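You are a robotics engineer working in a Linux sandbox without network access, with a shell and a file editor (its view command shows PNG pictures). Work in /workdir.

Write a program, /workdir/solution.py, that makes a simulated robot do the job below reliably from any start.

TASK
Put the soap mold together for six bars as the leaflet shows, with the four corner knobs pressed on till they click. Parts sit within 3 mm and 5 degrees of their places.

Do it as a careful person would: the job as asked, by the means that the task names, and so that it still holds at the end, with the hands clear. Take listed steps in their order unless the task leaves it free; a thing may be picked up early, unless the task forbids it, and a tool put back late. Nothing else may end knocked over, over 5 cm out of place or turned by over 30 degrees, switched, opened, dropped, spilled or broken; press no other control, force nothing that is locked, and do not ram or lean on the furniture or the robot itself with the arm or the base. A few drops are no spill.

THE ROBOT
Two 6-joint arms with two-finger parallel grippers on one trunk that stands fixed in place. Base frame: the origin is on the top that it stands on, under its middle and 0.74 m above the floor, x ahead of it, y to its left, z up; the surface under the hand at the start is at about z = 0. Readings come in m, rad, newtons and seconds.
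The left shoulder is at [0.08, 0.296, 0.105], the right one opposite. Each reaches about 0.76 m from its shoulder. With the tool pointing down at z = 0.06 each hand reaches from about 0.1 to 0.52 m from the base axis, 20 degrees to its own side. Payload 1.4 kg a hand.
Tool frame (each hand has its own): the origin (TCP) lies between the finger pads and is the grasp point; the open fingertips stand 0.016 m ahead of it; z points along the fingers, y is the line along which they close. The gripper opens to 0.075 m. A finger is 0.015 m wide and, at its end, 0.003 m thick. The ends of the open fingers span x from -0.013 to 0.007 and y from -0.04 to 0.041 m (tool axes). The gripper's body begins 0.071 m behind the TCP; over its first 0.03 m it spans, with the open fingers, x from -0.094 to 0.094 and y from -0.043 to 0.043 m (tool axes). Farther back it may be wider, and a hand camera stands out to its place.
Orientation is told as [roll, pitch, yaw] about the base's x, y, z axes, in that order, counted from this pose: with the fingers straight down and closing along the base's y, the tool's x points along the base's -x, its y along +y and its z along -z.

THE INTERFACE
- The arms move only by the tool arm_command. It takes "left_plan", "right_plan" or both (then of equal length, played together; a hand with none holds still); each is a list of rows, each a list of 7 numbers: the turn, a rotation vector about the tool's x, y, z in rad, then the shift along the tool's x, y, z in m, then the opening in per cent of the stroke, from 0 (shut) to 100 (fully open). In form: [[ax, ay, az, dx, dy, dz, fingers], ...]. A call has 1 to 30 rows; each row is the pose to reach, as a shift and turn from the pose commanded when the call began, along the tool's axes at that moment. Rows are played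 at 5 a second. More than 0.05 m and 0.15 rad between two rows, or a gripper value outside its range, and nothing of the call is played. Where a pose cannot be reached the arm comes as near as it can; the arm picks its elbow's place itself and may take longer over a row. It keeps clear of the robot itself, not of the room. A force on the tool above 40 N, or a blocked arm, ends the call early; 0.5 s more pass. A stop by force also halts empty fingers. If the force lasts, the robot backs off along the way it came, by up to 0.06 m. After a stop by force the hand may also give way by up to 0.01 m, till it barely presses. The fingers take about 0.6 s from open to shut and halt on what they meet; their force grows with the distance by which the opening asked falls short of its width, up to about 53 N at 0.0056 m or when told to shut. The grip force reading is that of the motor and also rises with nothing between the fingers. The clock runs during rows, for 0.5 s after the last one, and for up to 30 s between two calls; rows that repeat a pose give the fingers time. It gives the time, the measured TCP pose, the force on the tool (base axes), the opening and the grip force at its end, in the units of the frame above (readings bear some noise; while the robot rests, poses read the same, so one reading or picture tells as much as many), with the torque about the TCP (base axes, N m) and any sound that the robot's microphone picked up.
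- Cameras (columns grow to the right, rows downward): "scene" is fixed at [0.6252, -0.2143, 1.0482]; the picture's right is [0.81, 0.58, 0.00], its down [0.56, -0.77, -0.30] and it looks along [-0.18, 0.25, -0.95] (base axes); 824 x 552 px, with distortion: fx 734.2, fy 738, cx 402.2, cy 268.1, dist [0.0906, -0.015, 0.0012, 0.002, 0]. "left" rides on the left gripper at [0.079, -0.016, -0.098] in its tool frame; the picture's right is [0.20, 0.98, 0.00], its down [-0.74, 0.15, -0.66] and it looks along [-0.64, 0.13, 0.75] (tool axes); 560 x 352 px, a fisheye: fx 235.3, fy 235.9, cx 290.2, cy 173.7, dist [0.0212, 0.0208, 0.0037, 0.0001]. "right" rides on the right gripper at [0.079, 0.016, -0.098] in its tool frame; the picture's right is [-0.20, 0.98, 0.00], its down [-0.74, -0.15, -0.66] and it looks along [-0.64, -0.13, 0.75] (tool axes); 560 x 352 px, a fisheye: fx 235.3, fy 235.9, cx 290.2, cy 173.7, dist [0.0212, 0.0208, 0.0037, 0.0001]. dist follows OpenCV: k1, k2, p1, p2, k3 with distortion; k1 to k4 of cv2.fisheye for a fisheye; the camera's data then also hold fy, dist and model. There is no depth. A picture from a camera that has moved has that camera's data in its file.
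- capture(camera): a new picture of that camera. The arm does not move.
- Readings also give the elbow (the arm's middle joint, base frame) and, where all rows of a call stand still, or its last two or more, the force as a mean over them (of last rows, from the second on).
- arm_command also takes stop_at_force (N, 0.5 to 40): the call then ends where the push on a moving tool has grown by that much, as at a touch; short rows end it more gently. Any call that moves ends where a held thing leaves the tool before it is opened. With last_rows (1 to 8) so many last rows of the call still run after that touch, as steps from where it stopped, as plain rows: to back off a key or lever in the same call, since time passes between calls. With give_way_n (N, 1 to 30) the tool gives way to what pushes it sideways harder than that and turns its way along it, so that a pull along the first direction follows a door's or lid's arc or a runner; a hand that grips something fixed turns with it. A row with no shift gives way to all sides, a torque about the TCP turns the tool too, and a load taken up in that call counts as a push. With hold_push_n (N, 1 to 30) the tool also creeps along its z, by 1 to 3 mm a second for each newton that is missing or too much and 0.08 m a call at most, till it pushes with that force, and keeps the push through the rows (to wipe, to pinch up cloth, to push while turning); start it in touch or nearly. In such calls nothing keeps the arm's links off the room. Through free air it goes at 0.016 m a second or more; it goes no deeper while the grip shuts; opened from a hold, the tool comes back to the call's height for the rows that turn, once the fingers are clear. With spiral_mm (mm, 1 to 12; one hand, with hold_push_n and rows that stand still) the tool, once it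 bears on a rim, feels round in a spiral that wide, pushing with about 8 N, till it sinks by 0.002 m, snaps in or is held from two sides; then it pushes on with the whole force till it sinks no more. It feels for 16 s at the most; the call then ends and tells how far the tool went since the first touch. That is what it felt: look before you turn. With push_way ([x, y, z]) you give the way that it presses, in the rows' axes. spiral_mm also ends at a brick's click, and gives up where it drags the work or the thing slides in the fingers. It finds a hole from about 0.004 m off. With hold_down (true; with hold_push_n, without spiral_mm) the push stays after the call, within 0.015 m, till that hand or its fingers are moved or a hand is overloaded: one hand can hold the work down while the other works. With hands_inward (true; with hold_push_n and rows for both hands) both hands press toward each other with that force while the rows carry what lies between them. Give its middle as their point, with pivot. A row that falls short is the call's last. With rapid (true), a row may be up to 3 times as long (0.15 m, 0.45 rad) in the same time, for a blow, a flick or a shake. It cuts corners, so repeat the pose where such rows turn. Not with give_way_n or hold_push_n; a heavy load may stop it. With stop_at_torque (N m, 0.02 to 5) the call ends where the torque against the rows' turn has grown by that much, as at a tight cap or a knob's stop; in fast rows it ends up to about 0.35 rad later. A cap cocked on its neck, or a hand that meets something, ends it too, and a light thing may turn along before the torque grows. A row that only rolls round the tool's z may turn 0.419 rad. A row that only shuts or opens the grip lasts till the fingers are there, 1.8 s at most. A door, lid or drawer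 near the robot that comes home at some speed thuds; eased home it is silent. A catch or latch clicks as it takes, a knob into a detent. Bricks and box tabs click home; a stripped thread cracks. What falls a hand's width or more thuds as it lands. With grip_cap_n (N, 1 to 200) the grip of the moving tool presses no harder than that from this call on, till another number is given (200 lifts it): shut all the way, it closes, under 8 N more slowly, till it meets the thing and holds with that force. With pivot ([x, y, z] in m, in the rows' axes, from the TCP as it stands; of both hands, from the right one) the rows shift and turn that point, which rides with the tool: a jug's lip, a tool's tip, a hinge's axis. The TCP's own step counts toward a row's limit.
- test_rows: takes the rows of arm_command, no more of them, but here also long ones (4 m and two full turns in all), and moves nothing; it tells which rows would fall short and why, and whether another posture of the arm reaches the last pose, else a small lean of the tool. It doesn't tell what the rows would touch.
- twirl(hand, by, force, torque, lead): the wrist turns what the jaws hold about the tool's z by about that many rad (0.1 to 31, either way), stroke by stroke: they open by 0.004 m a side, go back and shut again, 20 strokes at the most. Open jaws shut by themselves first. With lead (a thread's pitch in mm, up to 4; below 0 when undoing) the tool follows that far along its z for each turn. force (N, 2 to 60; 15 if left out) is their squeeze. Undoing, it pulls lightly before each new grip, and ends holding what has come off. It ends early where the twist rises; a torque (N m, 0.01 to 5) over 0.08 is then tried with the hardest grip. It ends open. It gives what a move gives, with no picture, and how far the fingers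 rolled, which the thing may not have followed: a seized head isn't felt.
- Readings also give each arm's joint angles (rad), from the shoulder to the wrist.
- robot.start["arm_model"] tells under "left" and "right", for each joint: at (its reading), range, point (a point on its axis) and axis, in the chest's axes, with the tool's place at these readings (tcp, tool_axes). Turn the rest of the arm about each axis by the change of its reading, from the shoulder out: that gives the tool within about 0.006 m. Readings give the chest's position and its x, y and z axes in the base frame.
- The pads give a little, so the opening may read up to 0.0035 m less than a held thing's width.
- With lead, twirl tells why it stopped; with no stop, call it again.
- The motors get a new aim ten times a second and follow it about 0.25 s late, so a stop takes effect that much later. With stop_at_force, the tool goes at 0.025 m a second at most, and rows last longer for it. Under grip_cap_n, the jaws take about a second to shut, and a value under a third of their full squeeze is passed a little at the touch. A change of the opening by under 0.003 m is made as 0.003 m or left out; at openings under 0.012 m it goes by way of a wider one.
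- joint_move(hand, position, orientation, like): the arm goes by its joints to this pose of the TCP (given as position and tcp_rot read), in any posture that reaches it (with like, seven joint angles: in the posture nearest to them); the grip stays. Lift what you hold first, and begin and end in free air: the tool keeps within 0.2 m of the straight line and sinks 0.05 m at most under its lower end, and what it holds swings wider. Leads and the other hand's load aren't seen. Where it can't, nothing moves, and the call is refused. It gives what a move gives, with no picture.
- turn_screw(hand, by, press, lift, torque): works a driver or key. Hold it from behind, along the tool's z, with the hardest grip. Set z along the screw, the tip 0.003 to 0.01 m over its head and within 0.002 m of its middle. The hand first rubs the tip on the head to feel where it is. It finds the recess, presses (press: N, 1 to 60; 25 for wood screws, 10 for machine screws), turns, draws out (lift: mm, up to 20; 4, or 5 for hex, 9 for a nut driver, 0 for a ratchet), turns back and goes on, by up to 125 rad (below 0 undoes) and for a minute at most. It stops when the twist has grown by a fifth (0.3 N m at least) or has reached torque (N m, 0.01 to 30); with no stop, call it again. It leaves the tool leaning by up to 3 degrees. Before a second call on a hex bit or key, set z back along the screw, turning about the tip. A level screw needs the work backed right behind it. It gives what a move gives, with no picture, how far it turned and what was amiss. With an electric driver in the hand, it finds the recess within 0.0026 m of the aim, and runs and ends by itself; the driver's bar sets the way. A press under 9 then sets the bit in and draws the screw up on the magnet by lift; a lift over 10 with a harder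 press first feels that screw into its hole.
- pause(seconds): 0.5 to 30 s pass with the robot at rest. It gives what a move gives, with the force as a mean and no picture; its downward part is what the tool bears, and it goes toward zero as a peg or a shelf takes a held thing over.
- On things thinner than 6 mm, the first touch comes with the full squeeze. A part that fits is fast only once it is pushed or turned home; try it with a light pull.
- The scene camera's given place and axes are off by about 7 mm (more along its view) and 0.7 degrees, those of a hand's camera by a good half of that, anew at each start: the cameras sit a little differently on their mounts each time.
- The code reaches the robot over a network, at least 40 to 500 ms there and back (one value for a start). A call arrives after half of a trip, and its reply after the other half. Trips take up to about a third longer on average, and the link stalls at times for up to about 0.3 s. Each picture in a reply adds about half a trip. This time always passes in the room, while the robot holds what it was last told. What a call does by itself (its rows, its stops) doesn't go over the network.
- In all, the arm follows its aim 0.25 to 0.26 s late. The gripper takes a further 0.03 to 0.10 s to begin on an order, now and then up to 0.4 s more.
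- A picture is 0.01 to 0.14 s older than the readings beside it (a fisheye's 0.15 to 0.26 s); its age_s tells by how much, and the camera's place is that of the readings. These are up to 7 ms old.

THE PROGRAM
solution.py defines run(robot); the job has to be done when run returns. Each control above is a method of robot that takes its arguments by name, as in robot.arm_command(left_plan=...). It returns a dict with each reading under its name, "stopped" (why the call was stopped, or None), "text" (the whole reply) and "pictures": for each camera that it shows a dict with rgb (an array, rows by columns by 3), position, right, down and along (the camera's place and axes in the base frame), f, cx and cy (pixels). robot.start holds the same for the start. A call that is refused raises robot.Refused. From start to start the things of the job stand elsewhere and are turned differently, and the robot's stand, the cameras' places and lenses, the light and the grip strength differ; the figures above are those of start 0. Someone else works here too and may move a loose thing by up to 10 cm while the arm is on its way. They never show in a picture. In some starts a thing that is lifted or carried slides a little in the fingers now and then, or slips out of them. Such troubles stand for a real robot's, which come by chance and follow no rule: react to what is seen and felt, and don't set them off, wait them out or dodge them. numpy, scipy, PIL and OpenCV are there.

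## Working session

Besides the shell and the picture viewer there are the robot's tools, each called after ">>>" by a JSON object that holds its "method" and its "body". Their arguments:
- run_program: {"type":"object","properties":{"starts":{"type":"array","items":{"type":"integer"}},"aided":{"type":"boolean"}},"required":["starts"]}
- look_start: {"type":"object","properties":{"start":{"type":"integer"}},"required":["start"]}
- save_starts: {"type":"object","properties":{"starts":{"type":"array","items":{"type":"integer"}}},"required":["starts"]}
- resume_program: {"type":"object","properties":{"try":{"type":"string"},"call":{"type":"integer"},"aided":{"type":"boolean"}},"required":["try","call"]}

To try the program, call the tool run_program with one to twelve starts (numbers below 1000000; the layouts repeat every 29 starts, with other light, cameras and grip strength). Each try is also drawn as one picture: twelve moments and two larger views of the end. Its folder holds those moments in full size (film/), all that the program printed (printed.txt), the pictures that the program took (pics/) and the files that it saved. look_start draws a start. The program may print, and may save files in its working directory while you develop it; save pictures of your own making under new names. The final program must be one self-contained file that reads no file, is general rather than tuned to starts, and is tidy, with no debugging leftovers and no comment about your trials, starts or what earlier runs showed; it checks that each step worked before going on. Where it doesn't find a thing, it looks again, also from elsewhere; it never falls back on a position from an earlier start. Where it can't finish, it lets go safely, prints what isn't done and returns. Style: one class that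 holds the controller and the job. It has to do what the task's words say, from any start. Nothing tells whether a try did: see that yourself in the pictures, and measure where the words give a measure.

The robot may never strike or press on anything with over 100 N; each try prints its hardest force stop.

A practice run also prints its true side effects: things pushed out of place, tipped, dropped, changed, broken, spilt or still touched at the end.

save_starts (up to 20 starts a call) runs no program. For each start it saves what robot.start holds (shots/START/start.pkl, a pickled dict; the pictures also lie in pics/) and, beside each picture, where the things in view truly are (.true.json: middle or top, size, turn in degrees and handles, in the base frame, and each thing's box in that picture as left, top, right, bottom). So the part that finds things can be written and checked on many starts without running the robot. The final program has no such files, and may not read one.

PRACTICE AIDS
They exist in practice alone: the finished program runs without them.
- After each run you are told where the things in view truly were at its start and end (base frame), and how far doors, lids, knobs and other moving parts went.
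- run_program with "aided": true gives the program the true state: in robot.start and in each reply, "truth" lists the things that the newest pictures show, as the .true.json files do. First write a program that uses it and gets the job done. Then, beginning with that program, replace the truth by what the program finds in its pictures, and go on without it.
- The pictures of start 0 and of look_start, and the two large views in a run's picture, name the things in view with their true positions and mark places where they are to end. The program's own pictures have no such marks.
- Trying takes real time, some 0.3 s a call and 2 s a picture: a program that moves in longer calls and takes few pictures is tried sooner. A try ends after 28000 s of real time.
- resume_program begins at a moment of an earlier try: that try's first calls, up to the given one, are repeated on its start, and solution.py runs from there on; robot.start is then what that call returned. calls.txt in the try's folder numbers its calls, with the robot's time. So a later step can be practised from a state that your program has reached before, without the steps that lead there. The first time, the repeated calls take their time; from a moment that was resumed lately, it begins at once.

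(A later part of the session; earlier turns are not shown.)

```bash
cd /workdir; sed -n 271,520p src/b_see.py
```

```text
            return sample(image, pixels), in_view(picture, pixels)

        colours, seen = lay(picture.smooth, 0)
        middle = seen & (abs(grid - [0.45, 0]) < [0.35, 0.3]).all(2)
        colours = colours[middle] if middle.sum() > 100 else picture.smooth.reshape(-1, 3)
        tint = colours[:, 0] / (colours[:, 2] + 1)
        cues = colour_cues(picture.smooth, np.median(colours[tint <= np.percentile(tint, 60)], 0) + 1)
        return grid, lambda cue, height: np.multiply(*lay(np.float32(cues[cue]), height))

    def candidates(self, picture, name, near=None):
        """The likeliest poses of a flat-standing thing, by its colours."""
        grid, lay = self.overhead(picture)
        layers = {key: lay(*key) for key in {patch[:2] for patch in PATTERNS[name]}}
        span = np.arange(-50, 51) * CELL
        best, best_yaw = np.full(grid.shape[:2], -9.), np.zeros(grid.shape[:2])
        for yaw in np.arange(0, 180 if name == 'base' else 360, 5) * DEG:
            u = np.add.outer(span * np.cos(yaw), span * np.sin(yaw))
            v = np.add.outer(-span * np.sin(yaw), span * np.cos(yaw))
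            kernels = dict.fromkeys(layers, 0)
            for cue, height, x, y, half_x, half_y, weight in PATTERNS[name]:
                patch = (abs(u - x) < half_x) & (abs(v - y) < half_y)
                kernels[cue, height] += weight * patch / patch.sum()
            votes = sum(cv2.filter2D(layers[key], -1, np.float32(kernels[key]), borderType=cv2.BORDER_CONSTANT)
                        for key in layers)
            if name == 'leaflet':  # it stands along a wall, and its print shows from the front only
                votes -= 2 * abs(wrap(yaw, np.pi / 2))
                towards = self.pose(picture.camera)[:2, 3] - grid
                votes[towards @ [np.sin(yaw), -np.cos(yaw)] < 0.5 * norm(towards, axis=2)] = -9
            best, best_yaw = np.maximum(best, votes), np.where(votes > best, yaw, best_yaw)
        if near is not None:
            best[norm(grid - near, axis=2) > 0.2] = -9
        poses = []
        for _ in range(9 if name == 'leaflet' else 3):
            cell = np.unravel_index(best.argmax(), best.shape)
            poses.append(planar(*grid[cell], best_yaw[cell]))
            best[norm(grid - grid[cell], axis=2) < 0.03] = -9
        return poses

    def find(self, picture, name):
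        """Searches a picture for the base, a board or the leaflet. Tells whether it is there."""
        before = self.pose(name) if name in self.things() else None
        poses, loose = self.candidates(picture, name, None if before is None else before[:2, 3]), VAGUE[name]
        if before is None:
            self.add(name, None, EYE, loose, SHAPES[name])
            for index, (kind, stand) in enumerate(STANDS.get(name, ())):
                self.add(f'{kind} {index}', name, stand, IN_CLIPS, PLATES[kind])
        elif name != 'leaflet':
            period = np.pi if name == 'base' else np.pi / 2
            poses = [planar(*pose[:2, 3], yaw_of(before) + wrap(yaw_of(pose) - yaw_of(before), period))
                     for pose in poses]
        if before is None and name in STANDS:
            poses = [pose @ spin(Z, turn) for pose in poses for turn in (0, np.pi)]
        names, trials = self.family(name), []
        for pose in poses + ([] if before is None else [before]):
            self.add(name, None, pose, loose)
            fit = self.match(picture, names)
            trials.append((fit.score, level(self.fitted(name, fit))))
        self.add(name, None, max(trials, key=lambda trial: trial[0])[1], loose)
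        fit = self.match(picture, names)
        if fit.quality[name] > SURE_FIT:
            return bool(self.learn(picture, names, fit))
        if before is None:
            for part in names:
                self.frames[part].shape = None
        else:
            self.add(name, None, before, loose)
        return False

    def dark_spots(self, picture):
        """Where a picture shows spots of a knob's size that are darker than all around, the likeliest first."""
        cell, height = 2 * MM, 0.016
        grid, lay = self.overhead(picture, cell)
        dark, votes = lay('dark', height), 0
        for angle in np.arange(16) * np.pi / 8:
            steps = np.outer([6 * MM, 10 * MM, 13 * MM, 22 * MM], [np.cos(angle), np.sin(angle)]) / cell
            *inside, outside = (np.roll(dark, step, (0, 1)) for step in np.int32(steps.round()))
            contrast = (np.max(inside, 0) + np.mean(inside, 0)) / 2 - outside
            votes = votes + np.interp(contrast, (-0.2, 0, 0.3, 0.8), (-0.45, 0, 0.7, 1)) / 16
        votes = cv2.blur(votes, (3, 3)) - cv2.blur(lay('green', height) + lay('wood', height) ** 4 / 2, (9, 9))
        peaks = (votes == cv2.dilate(votes, np.ones((15, 15)))) & (votes > 0.45)
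        places = np.c_[grid[peaks], np.full(peaks.sum(), height)]
        strayed = distance_to(SHAPES['short board'].boxes[:1], carry(inv(self.pose('short board')), places))
        merits = votes[peaks] - 0.7 * np.clip(strayed - 0.03, 0, 0.5)
        rays, tries = self.pose(picture.camera)[:3, 3] - places, self.tries_at(places)
        outside = np.min([distance_to_rod(places, start, end) - radius for start, end, radius in BODY], 0) > -3 * MM
        likely = ((merits > 0.45) & (tries <= self.setbacks) & (rays[:, Z] > 0.45 * norm(rays, axis=1)) & outside
                  & (self.room_at(places) > 0) & ~self.concealed(picture.camera, places))
        return places[likely][np.argsort((0.1 * tries - merits)[likely])]

    def tries_at(self, places):
        """How often the hands have gone for a knob at some places in vain."""
        return (norm(places[..., None, :2] - np.reshape(self.tried, (-1, 2)), axis=-1) < 0.02).sum(-1)

    def spot_knobs(self, picture):
        """Notes, roughly, where the loose knobs are."""
        names = [name for name in KNOBS if name not in self.frames or self.frames[name].parent is None]
        for name in self.waiting('knob'):
            if name in names:
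                self.frames[name].shape = None
        places = []
        for place in self.dark_spots(picture):
            if all(norm((place - other)[:2]) > 0.02 for other in places):
                places.append(place)
        for name, place in zip(names, places):
            self.add(name, None, shift(*place), spread(0, 4), KNOB)
        self.spotted_from = self.pose(picture.camera)[:3, 3]

    def knob_rests(self, place, eye):
        """How a knob that an eye spotted at a place may lie: flat, on its side or leaning on a board's edge."""
        rests = []
        board = min((self.pose(name) for name in STANDS), key=lambda pose: norm(pose[:3, 3] - place))
        local = carry(inv(board), place[None])[0, :2]
        beyond = abs(local) - SHAPES['short board'].boxes[0, 1, :2]
        for floor, possible in ((0, beyond.max() > 0), (BOARD_TOP, beyond.max() < 0.012)):
            if possible:
                rests += [(floor, 0, 0, (0.3, 0.3))] + [(floor, yaw, 88 * DEG, (8, 2)) for yaw in HEADINGS[:12:2]]
        for axis in (X, Y):
            if -0.008 < beyond[axis] < 0.025 and beyond.max() < 0.025:
                outward = yaw_of(board) + axis * np.pi / 2 + np.pi * (local[axis] < 0)
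                rests.append((0, outward, 32 * DEG, (4, 5)))
        for floor, yaw, tilt, doubt in rests:
            middle = eye + (place - eye) * (floor + knob_height(tilt) - eye[Z]) / (place - eye)[Z]
            yield shift(*middle) @ spin(Z, yaw) @ spin(Y, tilt), spread(doubt + (0,), 0)

    def hole_shows(self, picture, name):
        """Whether the face of a knob that is turned to the camera has the hole in its middle."""
        view = self.pose(name, picture.camera)
        radii, angles = np.meshgrid(np.r_[1:4.1:0.5, 7:12] * MM, HEADINGS)
        face = np.sign(inv(view)[Z, 3]) * KNOB_HALF
        points = np.dstack([radii * np.cos(angles), radii * np.sin(angles), 0 * radii + face])
        light = sample(picture.smooth, project(picture, carry(view, points))).mean(2)
        log('     face', round(np.percentile(light[:, :7], 5) / np.median(light[:, 7:]), 2), np.median(light[:, 7:]), (inv(view)[:3, 3] / norm(view[:3, 3])).round(2))
        return np.percentile(light[:, :7], 5) < 0.73 * np.median(light[:, 7:])

    def tell_faces(self, picture, name):
        """Turns a knob's frame over if the picture shows that its hole is on the other side. Tells whether it did."""
        eye = self.pose(picture.camera, name)[:3, 3]
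        wrong = abs(eye[Z]) > 0.4 * norm(eye) and self.hole_shows(picture, name) != (eye[Z] < 0)
        if wrong:
            self.add(name, None, self.pose(name) @ spin(Y, np.pi), spread((3, 3, 0), 2))
        return wrong

    def looks_black(self, picture, name):
        """Whether the picture is dark within a knob's outline."""
        inside, light = mesh(*[(-7 * MM, 0, 7 * MM)] * 2, (-4 * MM, 0, 4 * MM)), picture.smooth.max(2)
        pixels = project(picture, carry(self.pose(name, picture.camera), inside))
        log('     black', round(np.percentile(sample(light, pixels[None]), 80) / np.percentile(light, 75), 2))
        return np.percentile(sample(light, pixels[None]), 80) < 0.6 * np.percentile(light, 75)

    def make_out(self, picture, name, place, eye):
        """Finds from a hand's picture how a knob lies that an eye spotted at a place. Tells whether there is one."""
        def suppose(pose, sigmas):
            self.add(name, None, pose, sigmas, KNOB)
            self.doubt(name, spread(0, (doubt, doubt, 0.5)), inv(pose))

        trials, doubt = [], 4 if eye[Z] > SHELF else 12
        for rest in self.knob_rests(place, eye):
            suppose(*rest)
            trials.append((self.match(picture, [name]).score, rest))
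        log('     rests', ' '.join(f'{np.arccos(rest[0][2, 2]) / DEG:.0f}/{rest[0][2, 3] / MM:.0f}:{score:.0f}' for score, rest in trials))
        score, rest = max(trials, key=lambda trial: trial[0])
        suppose(*rest)
        if score > 4 and self.learn(picture, [name]) and self.looks_black(picture, name):
            self.tell_faces(picture, name)
            return True
        self.frames[name].shape = None
        return False

    # ------------------------------------------------------------ searching for a plate that got away

    def lose(self, name):
        """Forgets all about a part but where it was last."""
        self.add(name, None, self.pose(name), spread(0, 0))
        self.frames[name].shape = self.unchecked = None

    def unexplained(self, picture, wanted=True):
        """A copy of a picture in which only edges count that belong to no known thing."""
        free = np.ones(picture.size[::-1], np.uint8)
        hand = self.frames[picture.camera].parent
        for name in self.things() + [f'{hand} fingers'] * bool(hand):
            edge = self.imaged(picture, name, *self.outline(picture, name))
            dashes = edge.pixels[:, None] + edge.normals[:, None, ::-1] * [[4, -4], [-4, 4]]
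            cv2.polylines(free, np.int32(dashes.round()), False, 0, 3)
        return Data(**{**vars(picture), 'wanted': (free > 0) & wanted, 'gaps': None, 'odds': {}})

    def strew(self, pose, reach, count):
        """Random poses in which a plate may have come to rest round a pose, most of them flat or upright."""
        wild, normal = self.random.random(count), self.random.standard_normal((5, count))
        yaw = yaw_of(pose) + self.random.choice([0, np.pi], count) + 2 * normal[0] * wild * self.random.random(count)
        roll = self.random.choice([-np.pi / 2, 0, np.pi / 2], count) + 0.5 * normal[1] * self.random.random(count)
        x, y = (pose @ MIDDLE)[:2, 3:] + reach * wild * normal[2:4]
        poses = planar(x, y, yaw) @ spin(Y, 0.15 * normal[4]) @ spin(X, roll) @ inv(MIDDLE)
        lowest = carry(poses, mesh([-0.05, 0.05], [0], [0, WIDTH]))[..., Z].min(1)
        return shift(z=self.random.choice([3, 3, 12, 24, 40, 75], count) * MM - lowest) @ poses

    def hunt(self, shape, pictures, poses):
        """Varies many poses of a plate till they fit the pictures. Returns the fittest, the best first."""
        def merits(poses):
            lowest = carry(poses, mesh([-shape.half, shape.half], [0], [0, WIDTH]))[..., Z].min(1)
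            return 10 * np.minimum(lowest + 3 * MM, 0) - lowest + sum(
                plate_support(picture, shape, inv(self.pose(picture.camera)) @ poses, blur * coarse)
                for picture, coarse in zip(pictures, (1, 1.5)))

        for blur, keep, rounds in ((5, 800, 6), (3.4, 250, 12), (2.2, 100, 14)):
            poses = poses[np.argsort(-piecewise(merits, poses))[:keep]]
            for _ in range(rounds):
                tries = np.repeat(poses, 7, 0)
                sizes = self.random.random((len(tries), 1)) * (self.random.random((len(tries), 7)) < 0.6)
                steps = self.random.normal(0, np.r_[spread((7, 3, 3), 1.8), 0.007] * blur * sizes)
                steps[::7] = 0
                tries = self.along_sight(tries, steps[:, 6]) @ MIDDLE @ from_vector(steps[:, :6]) @ inv(MIDDLE)
                poses = tries[7 * np.arange(keep) + piecewise(merits, tries).reshape(keep, 7).argmax(1)]
        return poses[np.argsort(-merits(poses))]

    def along_sight(self, poses, shares):
        """Poses moved away from the scene camera by shares of their distance."""
        return shift(*shares * (poses[:, :3, 3] - self.pose('scene')[:3, 3]).T) @ poses

    def levelled(self, name, pose):
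        """A plate's pose made quite flat or upright on what is under it, and how much that leaves in doubt."""
        roll = np.round(np.arctan2(pose[Z, Y], pose[Z, Z]) / (np.pi / 2)) * np.pi / 2
        flat, (x, y, _) = abs(np.sin(roll)) > 0.5, (pose @ MIDDLE)[:3, 3]
        floor = max(z for z in (0, BOARD_TOP, FLOOR) if z == 0 or self.room_at(np.array([[x, y, z - MM]]), [name]) < 0)
        height = floor + (PLATES[name[:-2]].thickness if flat else WIDTH) / 2
        return (planar(x, y, yaw_of(pose), height) @ spin(X, roll) @ inv(MIDDLE),
                spread((0.5, 3, 0.5), (5, 0.5, 5)) if flat else spread((0.5, 0.5, 3), (5, 5, 0.5)))

    def settle(self, picture, name, poses):
        """Puts a plate where it best fits a picture: at one of the poses, in its clips, or in or over a seat."""
        shape, (board, stand), distinct = PLATES[name[:-2]], clips_of(name), []
        for pose in poses:
            points = carry(pose, shape.inside)
            room = self.room_at(points, [name]).min()
            if len(distinct) < 6 and room > -2.5 * MM and min(room, points[:, Z].min()) < 0.025 and all(
                    abs(carry(other @ HALF_TURNS, shape.inside) - points).max((1, 2)).min() > 0.012
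                    for other in distinct):
                distinct.append(pose)
        rests = [(0, pose, spread(3, 3)) for pose in distinct] + [(5, self.pose(board) @ stand, SLIPPED)]
        rests += [(5, *self.levelled(name, pose)) for pose in distinct[:4]]
        for seat in self.free_seats(name[:-2]):
            seat = self.pose('base') @ seat
            rests += [(5, seat, spread(1, 1)), (0, seat @ shift(z=0.02), np.hypot(SLID, spread(2, 2)))]
        trials = []
        for favour, *rest in rests:
            self.add(name, None, *rest, shape)
            fit = self.match(picture, [name])
            trials.append((favour + fit.score - 0.1 * fit.counts[name] - 8 * (rest[0][Z, Z] < -0.7), rest))
        self.add(name, None, *max(trials, key=lambda trial: trial[0])[1])
        return self.match(picture, [name])
```

```bash
cd /workdir; cat src/c_move.py
```

```text
    def family(self, name):
        return [part for part in [name] + self.on(name) if part in self.things() and part not in KNOBS]

    def in_sight(self, picture, groups):
        return [name for group in groups for name in self.family(group) if len(self.outline(picture, name)[0]) >= 25]

    def learn_around(self, picture, groups):
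        names = self.in_sight(picture, groups)
        if names:
            self.learn(picture, names)

    def check_grip(self, picture, name):
        """Finds how a held part sits in the fingers: as it did, or after a small or a large slide."""
        cov, trials = self.cov, []
        order = [0, 2, 1, 3, 5, 4] if by_edges(self.pose(self.frames[name].parent, name)) else range(6)
        for sigmas, handicap in ((IN_HAND, 0), (SLIPPED, 5), (SLID, 7)):
            self.cov = cov.copy()
            self.doubt(name, sigmas[order])
            fit = self.match(picture, [name])
            trials.append((fit.score - handicap, self.cov, fit))
        if max(trial[0] for trial in trials) > trials[0][0]: log('     slip', [round(trial[0], 1) for trial in trials], (max(trials, key=lambda trial: trial[0])[2].state[self.frames[name].slot] / spread(1, 1)).round(1))
        _, self.cov, fit = max(trials, key=lambda trial: trial[0])
        if not self.learn(picture, [name], fit):
            raise RuntimeError(f'the {name} is not in the fingers as expected')

    def look(self, hand, target, wide=False):
        """Takes a picture with a hand's camera and matches what the hand holds, a thing and its neighbours."""
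        picture, group, trials = self.snap(hand), self.frames[target].parent or target, []
        for name in self.in_sight(picture, self.on(hand)):
            self.check_grip(picture, name)
        for moved in (False, True):
            if moved:
                self.doubt(group, spread(FLAT + (4,), (12, 12, 0)))
                self.doubt(target, 2 * IN_CLIPS)
                self.fade(self.plays[hand], 2 * PLAY, 0.5)
            groups = [group, 'base', *STANDS] if wide or moved else [group]
            names = list(dict.fromkeys([target] + self.in_sight(picture, groups)))
            for name in names:
                self.doubt(name, CREEP)
            fit = self.match(picture, names)
            good = self.fitting(fit)
            trials.append((target in good, fit.score - 8 * moved, self.state.copy(), self.cov.copy(), names, fit))
            if {target} | set(names) & set(SHAPES) <= set(good):
                break
        found, _, self.state, self.cov, names, fit = max(trials, key=lambda trial: trial[:2])
        if len(trials) > 1: log('     moved?', [(trial[0], round(trial[1], 1)) for trial in trials])
        if not found:
            self.misses += 1
            if self.misses % 3 == 0:
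                self.unlearn()
            if target[:-2] in PLATES and group not in SIDE:
                self.lose(target)
            raise RuntimeError(f'the {target} is not where it was expected')
        self.misses = 0
        self.learn(picture, names, fit)
        return picture

    def survey(self):
        """Parks both arms and finds the things again: in the scene picture, else from the hands."""
        for hand in SIDE:
            self.park(hand)
        picture, plates = self.snap('scene'), [name for name in self.frames if name[:-2] in PLATES]
        for name in set(plates) & set(self.on(None)):
            self.lose(name)
        for name in [name for name in SHAPES if not self.refind(picture, name)]:
            if not any(self.find(view, name) for view in self.lookouts()):
                raise RuntimeError(f'the {name} cannot be found')
        if all(self.frames[name].parent in SHAPES for name in plates):
            self.orderly = picture
        self.spot_knobs(picture)
        for name in [name for name in plates if not self.frames[name].shape]:
            self.find_plate(picture, name)

    def refind(self, picture, name):
        if name in self.things():
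            self.doubt(name, spread(FLAT + (1,), (3, 3, 0)))
            for part in self.on(name) if name in STANDS else ():
                self.doubt(part, spread((1.5, 0, 0.3), (4, 0.5, 0)))
            fit = self.match(picture, self.family(name))
            if fit.quality[name] > 0.65:
                return bool(self.learn(picture, self.family(name), fit))
        return self.find(picture, name)

    def views_of(self, place, distance, gap):
        """The hands and tool poses, with merits, that look at a place from a distance or else from farther."""
        headings, tilts = mesh(HEADINGS, np.arange(-35, 56, 5) * DEG).T
        tools, views = backed(pinching(place, headings, tilts), distance), []
        for hand in [hand for hand in SIDE if not self.on(hand)]:
            joints = joints_for(hand, tools)
            merits = np.minimum(self.ease(hand, tools), 8 * self.clearance(hand, joints, gap).clip(-1, 0.03))
            views += [(merit - 0.02 * abs(turn) - 0.05 * abs(tilt - 20 * DEG), hand, tool)
                      for merit, turn, tilt, tool in zip(merits, joints[:, 5], tilts, tools) if merit > 0]
        return views if views or distance > 0.15 else self.views_of(place, distance + 0.055, gap)

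    def view(self, hand, tool, gap):
        """A picture from a tool pose, with the base and the boards in it matched."""
        self.opening[hand] = 100 * gap / OPEN
        self.travel(hand, tool)
        picture = self.snap(hand)
        self.learn_around(picture, ['base', *STANDS])
        return picture

    def find_plate(self, scene, name):
        """Searches for a lost plate where the scene has changed, or else all round, then looks at it from close by."""
        shape, last = PLATES[name[:-2]], self.pose(name)
        news = self.unexplained(scene, self.setbacks in (2, 4, 6) or changed(scene, self.orderly))
        poses = self.hunt(shape, [news], self.strew(last, 0.08 + 0.02 * self.setbacks, 30000))
        likely = self.fitted(name, self.settle(scene, name, poses))
        self.add(name, None, last, spread(0, 0))
        self.frames[name].shape = None
        for _, hand, tool in self.ranked(self.views_of((likely @ MIDDLE)[:3, 3], 0.12, OPEN))[:1]:
            picture, poses = self.view(hand, tool, OPEN), np.repeat(poses, 30, 0)
            poses = self.along_sight(poses, self.random.normal(0, 0.025, len(poses)))
            poses = np.r_[poses, self.strew(likely, 0.04, 15000)]
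            fit = self.settle(picture, name, [last, *self.hunt(shape, [news, self.unexplained(picture)], poses)])
            log('   found', name, round(fit.quality[name], 2), fit.counts[name], (likely @ MIDDLE)[:3, 3], (self.pose(name) @ MIDDLE)[:3, 3], round(np.arccos(self.pose(name)[2, 2].clip(-1, 1)) / DEG))
            if fit.quality[name] > SURE_FIT and fit.counts[name] > 30:
                self.learn(picture, [name], fit)
                self.doubt(name, spread(1.5, 1.5))
                return self.assign(name)
        self.add(name, None, last, spread(0, 0))
        self.frames[name].shape = None
        raise RuntimeError(f'the {name} cannot be found')

    def assign(self, name):
        """Counts a plate that was found in its clips or home in a seat to its board or to the mold."""
        board, stand = clips_of(name)
        homes = [('base', seat, spread(2, (3, 3, 2.5))) for seat in self.free_seats(name[:-2])]
        for (host, home, limits), turn in product(homes + [(board, stand, spread((6, 2, 4), (20, 4, 3)))], HALF_TURNS):
            off = to_vector(inv(home) @ self.pose(name, host) @ turn)
            if (abs(off) < limits).all():
                return self.add(name, host, home @ shift(off[3] * (host == board)), IN_CLIPS)

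    def lookouts(self):
        """Moves the free hands over the table, place by place. Gives the hand's picture and the scene camera's."""
        posture, headings = (PEERING, (-70, -35, 0, 35)) if 'leaflet' in self.things() else (FOLDED, (-30, 0))
        for heading, hand, own in product(headings, SIDE, (True, False)):
            joints = np.r_[SIDE[hand] * heading * DEG, posture]
            if self.on(hand) or self.clearance(hand, joints, OPEN) < 0.01:
                continue
            self.opening[hand] = 100
            self.park(OTHER[hand])
            self.travel_to_joints(hand, joints + self.bias(hand))
            picture = self.snap(hand if own else 'scene')
            self.learn_around(picture, [name for name in SHAPES if own and name in self.things()])
            yield picture

    # ------------------------------------------------------------ keeping clear

    def ease(self, hand, poses):
        """How far an arm is from its limits, and from postures that it was not let into, at some true tool poses."""
        joints = joints_for(hand, poses) - self.bias(hand)
        return np.min([slack(joints)] + [2 * abs(joints - barred).max(-1) - 0.4 for barred in self.barred[hand]], 0)

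    def room_at(self, points, ignore=()):
        """Distance from points to the nearest thing or foot of the robot, as far as it is under 10 cm."""
        room = np.min([distance_to_rod(points, foot, foot + [0, 0, 0.05]) for foot in FEET], 0) - 0.055
        for name in self.things():
            if name not in ignore:
                boxes, local = self.frames[name].shape.boxes, carry(inv(self.pose(name)), points)
                gaps = distance_to(np.array([[boxes[:, 0].min(0), boxes[:, 1].max(0)]]), local)
                gaps[gaps < 0.1] = distance_to(boxes, local[gaps < 0.1])
                room = np.minimum(room, gaps)
        return room

    def room_left(self, points):
        """Distance from points to the table, the shelf over it and the walls behind the leaflet and to its right."""
        rooms = [points[..., Z], SHELF - points[..., Z]]
        if 'leaflet' in self.things():
            right, back, _, place = self.pose('leaflet')[:3].T
            rooms += [0.085 - (points - place) @ back.round(), CORNER @ abs(right.round()) - points @ right.round()]
        return np.min(rooms, 0)

    def leeway(self, hand, readings, gap, other=None):
        """How far an arm is from being stopped for the robot's body or the other arm, parked or at given readings."""
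        middles, radii = arm_balls(hand, readings, gap)
        others, other_radii = arm_balls(OTHER[hand], self.homes[OTHER[hand]] if other is None else other,
                                        self.gap(OTHER[hand]))
        margins = np.where(np.maximum.outer(radii, other_radii) > 0.03, 0.043, 0.012)
        room = (norm(middles[..., None, :] - others, axis=-1) - other_radii - margins).min(-1)
        for start, end, radius in BODY:
            room[..., :-2] = np.minimum(room, distance_to_rod(middles, start, end) - radius)[..., :-2]
        return (room - radii).min(-1)

    def clearance(self, hand, joints, gap=None, ignore=(), other=None):
        """How far an arm and its load are from everything else at each of some true joint angles."""
        gap = self.gap(hand) if gap is None else gap
        middles, radii = arm_balls(hand, joints, gap)
        tool = arm_frames(hand, joints)[..., 6, :, :]
        for name in set(self.on(hand)) - set(ignore):
            boxes = self.frames[name].shape.boxes
            (x0, y0, z0), (x1, y1, z1) = boxes[:, 0].min(0), boxes[:, 1].max(0)
            hull = np.array(list(product(np.linspace(x0, x1, 9), (y0, y1), (z0, z1))))
            middles = np.concatenate([middles, carry(tool @ self.pose(name, hand), hull)], -2)
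            radii = np.r_[radii, np.zeros(len(hull))]
        room = np.minimum(self.room_at(middles, [*ignore, *self.on(hand)]), self.room_left(middles))
        return np.minimum((room - radii).min(-1), self.leeway(hand, joints - self.bias(hand), gap, other))

    def route(self, hand, start, end):
        """A way through joint space that keeps clear: direct, over random via points, or over the best ones varied."""
        def dense(vias, step):
            corners = [start, *vias, end]
            legs = [np.linspace(a, b, int(abs((b - a) * [2, 2, 1.5, 1, 1, 1]).max() / step) + 2)
                    for a, b in zip(corners, corners[1:])]
            return np.concatenate([legs[0]] + [leg[1:] for leg in legs[1:]])

        def lacks(way, margins):
            """For each margin, how much room and slack the way lacks. Near its ends it needs less."""
            places = arm_frames(hand, way)[:, 6, :3, 3]
            near_ends = (at_ends - 2 * MM + 0.1 * norm(places[:, None] - places[[0, -1]], axis=2)).min(1)
            room = np.minimum.outer(margins, near_ends) - self.clearance(hand, way, other=other)
            return np.maximum(room, 0).sum(1) + 0.1 * np.maximum(least_slack - slack(way - self.bias(hand)), 0).sum()

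        def lifted(joints, bold):
            pose = arm_frames(hand, joints)[6]
            inward = (root_of(hand) - pose[:3, 3]) * [1, 1, 0] * self.random.uniform(-0.3 * bold, 0.3)
            pose = shift(*inward + [0, 0, self.random.uniform(0.01, 0.04 + 0.15 * bold)]) @ pose
            return joints_for(hand, pose) + np.eye(6)[0] * self.random.normal(0, 0.5 * bold)

        ends, other, best = np.array([start, end]), self.joints[OTHER[hand]], (np.inf, [])
        at_ends = self.clearance(hand, ends, other=other)
        least_slack = min(0.05, slack(ends - self.bias(hand)).min() - 0.01)
        for bold in np.linspace(0, 1, 1200):
            if bold < 0.1 or self.random.random() < 0.3:
                vias = [lifted(start, bold), lifted(end, bold)]
                vias.insert(1, np.mean(vias, 0) + bold * self.random.normal([0, -0.2, 0, 0, 0, 0], 0.4))
                vias = [via for via in vias if bold and self.random.random() < 0.6]
            else:
                vias = list(best[1])
                index = self.random.integers(len(vias) + 1)
                if len(vias) < 4 and (index == len(vias) or self.random.random() < 0.2):
                    vias.insert(index, np.average([start, *vias, end][index:index + 2], 0, self.random.random(2)))
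                index = min(index, len(vias) - 1)
                vias[index] = vias[index] + self.random.normal(0, self.random.uniform(0.02, 0.25), 6)
            margins = np.array([0.025 - 0.015 * bold, 0.025])
            lack = lacks(dense(vias, 0.24), margins) * 4
            if lack[0] == 0 or lack[1] < best[0]:
                lack = lacks(dense(vias, 0.06), margins)
            if lack[0] == 0:
                return dense(vias, 0.06)
            best = min(best, (lack[1], vias), key=lambda trial: trial[0])
        raise RuntimeError(f'the {hand} arm finds no clear way')

    # ------------------------------------------------------------ moving

    def note(self, reply):
        self.reading = reply
        self.heard += ' '.join(line for line in reply['text'].splitlines() if line.startswith('heard'))
        self.joints = {hand: joints_for(hand, self.read_pose(hand)) for hand in SIDE}

    def send(self, hand, poses, **options):
        """Commands tool poses, one a row, in the robot's own uncorrected terms."""
        for first in range(0, len(poses), 30):
            part = poses[first:first + 30]
            rows = np.c_[to_vector(inv(self.command[hand]) @ part), np.full(len(part), self.opening[hand])]
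            self.note(self.robot.arm_command(**{hand + '_plan': rows.tolist()}, **options))
            self.command[hand] = part[-1]
            stopped, refused = self.reading['stopped'], 'would meet' in self.reading['text']
            if stopped or refused or 'out of reach' in self.reading['text']:
                self.command[hand], self.trim[hand] = self.read_pose(hand), np.zeros(6)
                self.adrift.add(hand)
                if stopped or norm((self.command[hand] - part[-1])[:3, 3]) > 0.015:
                    self.barred[hand] += [joints_for(hand, poses[-1])] * refused
                    raise RuntimeError(f"the {hand} arm was stopped: {stopped or 'it cannot go there'}")

    def permitted(self, hand, goal):
        """Whether the robot would let a tool go straight to a true pose."""
        move = to_vector(inv(self.command[hand]) @ arm_frames(hand, self.aim(hand, goal))[6])
        return 'fall short' not in self.robot.test_rows(**{hand + '_plan': [[*move.tolist(), 0]]})['text']

    def synchronise(self, hand):
        """In free air, makes the commanded pose a known one, with the elbow well bent the usual way."""
        joints = self.joints[hand] + max(0.8 - self.joints[hand][2], 0) * np.array([0, -0.6, 1, -0.5, 0, 0])
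        joints = np.clip(joints, LOWEST + 0.02, HIGHEST - 0.02)
        pose, (q1, q2, q3, q4, q5, q6), side = arm_frames(hand, joints)[6], joints.tolist(), -SIDE[hand]
        self.note(self.robot.joint_move(
            hand=hand, position=pose[:3, 3].tolist(), like=[side * q1, q2, 0, q3, q4, side * q5 + np.pi / 2, side * q6],
            orientation=Rotation.from_matrix((pose @ DOWN)[:3, :3]).as_euler('xyz').tolist()))
        self.command[hand] = pose
        self.adrift.discard(hand)

    def aim(self, hand, poses):
        """The joint readings at which the tool truly has these poses."""
        return joints_for(hand, poses @ inv(from_vector(self.state[self.frames[hand].slot]))) - self.bias(hand)

    def follow(self, hand, joints, step=0.03, rest=1):
        """Commands a way of joint readings in rows of about the given length, then rests for some rows."""
        poses = np.r_[self.command[hand][None], arm_frames(hand, np.clip(joints, LOWEST, HIGHEST))[:, 6]]
        rows = []
        for start, end in zip(poses, poses[1:]):
            move = to_vector(inv(start) @ end)
            count = int(max(norm(move[:3]) / 4, norm(move[3:])) / step) + 1
            rows.extend(between(start, end, np.arange(1, count + 1) / count))
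        self.send(hand, np.array(rows + rows[-1:] * rest))

    def travel_to_joints(self, hand, end):
        if hand in self.adrift:
            self.synchronise(hand)
        way = self.route(hand, self.joints[hand] + self.bias(hand), end)
        self.trim[hand] = np.zeros(6)
        self.follow(hand, np.r_[way[2:-1:2], way[-1:]] - self.bias(hand), rest=2)

    def travel(self, hand, goal, alone=True):
        """Brings a tool to a true pose by a clear way, as a rule with the other arm parked."""
        if alone:
            self.park(OTHER[hand])
        end = self.aim(hand, goal) + self.bias(hand)
        if self.ease(hand, goal) < 0 or self.clearance(hand, end, self.opening[hand] * OPEN / 100) < -2 * MM:
            raise RuntimeError(f'the {hand} hand cannot reach its goal')
        self.travel_to_joints(hand, end)
        if norm((self.pose(hand) - goal)[:3, 3]) > 0.02:
            self.adrift.add(hand)
            raise RuntimeError(f'the {hand} hand has not arrived')

    def park(self, hand):
        if abs(self.joints[hand] - self.homes[hand]).max() > 0.1:
            self.travel_to_joints(hand, self.homes[hand] + self.bias(hand))

    def glide(self, hand, goal, step=0.008):
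        """Moves a tool straight to a true pose."""
        self.follow(hand, self.aim(hand, goal[None]) + self.trim[hand], step)

    def steer(self, hand, goal):
        """Glides to a true pose and learns what the joints' friction takes away. Returns the distance left."""
        self.glide(hand, goal)
        self.trim[hand] = np.clip(self.trim[hand] + 0.8 * (self.aim(hand, goal) - self.joints[hand]), -0.02, 0.02)
        return norm((self.pose(hand) - goal)[:3, 3])

    def relax(self, hand):
        """Commands the pose that the hand has, so that it stops pushing."""
        self.trim[hand] = np.zeros(6)
        self.follow(hand, self.joints[hand][None], 0.008)

    def rise(self, hand, height, step=0.012):
        """Moves a tool straight up, and back towards the shoulder as far as its reach demands."""
        pose = self.pose(hand)
        inward = (root_of(hand) - pose[:3, 3]) * [1, 1, 0]
        goals = shift(*(np.outer(np.linspace(0, 0.2, 21), inward) + [0, 0, height]).T) @ pose
        self.glide(hand, goals[np.argmax(self.ease(hand, goals) > min(0.05, self.ease(hand, pose)))], step)

    def set_gap(self, hand, gap):
        self.opening[hand] = 100 * gap / OPEN
        self.send(hand, np.tile(self.command[hand], (4, 1, 1)))

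    def prepare(self):
        """Calibrates the hand cameras by the open fingers and folds both arms up, away from the table."""
        for hand in SIDE:
            self.opening[hand], self.trim[hand] = 100, np.zeros(6)
            self.homes[hand] = np.r_[self.joints[hand][0], FOLDED]
            self.synchronise(hand)
            self.follow(hand, np.linspace(self.joints[hand], self.homes[hand], 10)[1:])
            self.add(hand + ' fingers', hand, EYE, spread(0, 0.1), finger_shape(hand))
            self.learn(self.snap(hand), [hand + ' fingers'])
        if self.find(self.snap('scene'), 'leaflet'):
            self.homes = {hand: self.out_of_view(hand) for hand in SIDE}
            self.unlearn()  # the leaflet's printed frame is too like its outline to calibrate a camera by

    def out_of_view(self, hand):
        """Where an arm is parked best: where it is or, if it hides less of the table there, turned outward."""
        def shadow(joints):
            return eclipsed(table, self.pose('scene')[:3, 3], *arm_balls(hand, joints, OPEN)).mean()

        table = mesh(np.arange(0.1, 0.9, 0.02), np.arange(-0.26, 0.66, 0.02), [0.12])
        table = table[self.room_left(table) > 0.1] * [1, 1, 0]
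        homes = [np.r_[SIDE[hand] * turn * DEG, posture] for turn in (30, 60, 90) for posture in (FOLDED, PEERING)]
        options = [(shadow(home) + 0.04, home) for home in homes if self.clearance(hand, home) > 0.04]
        return min(options + [(shadow(self.homes[hand]), self.homes[hand])], key=lambda option: option[0])[1]
```

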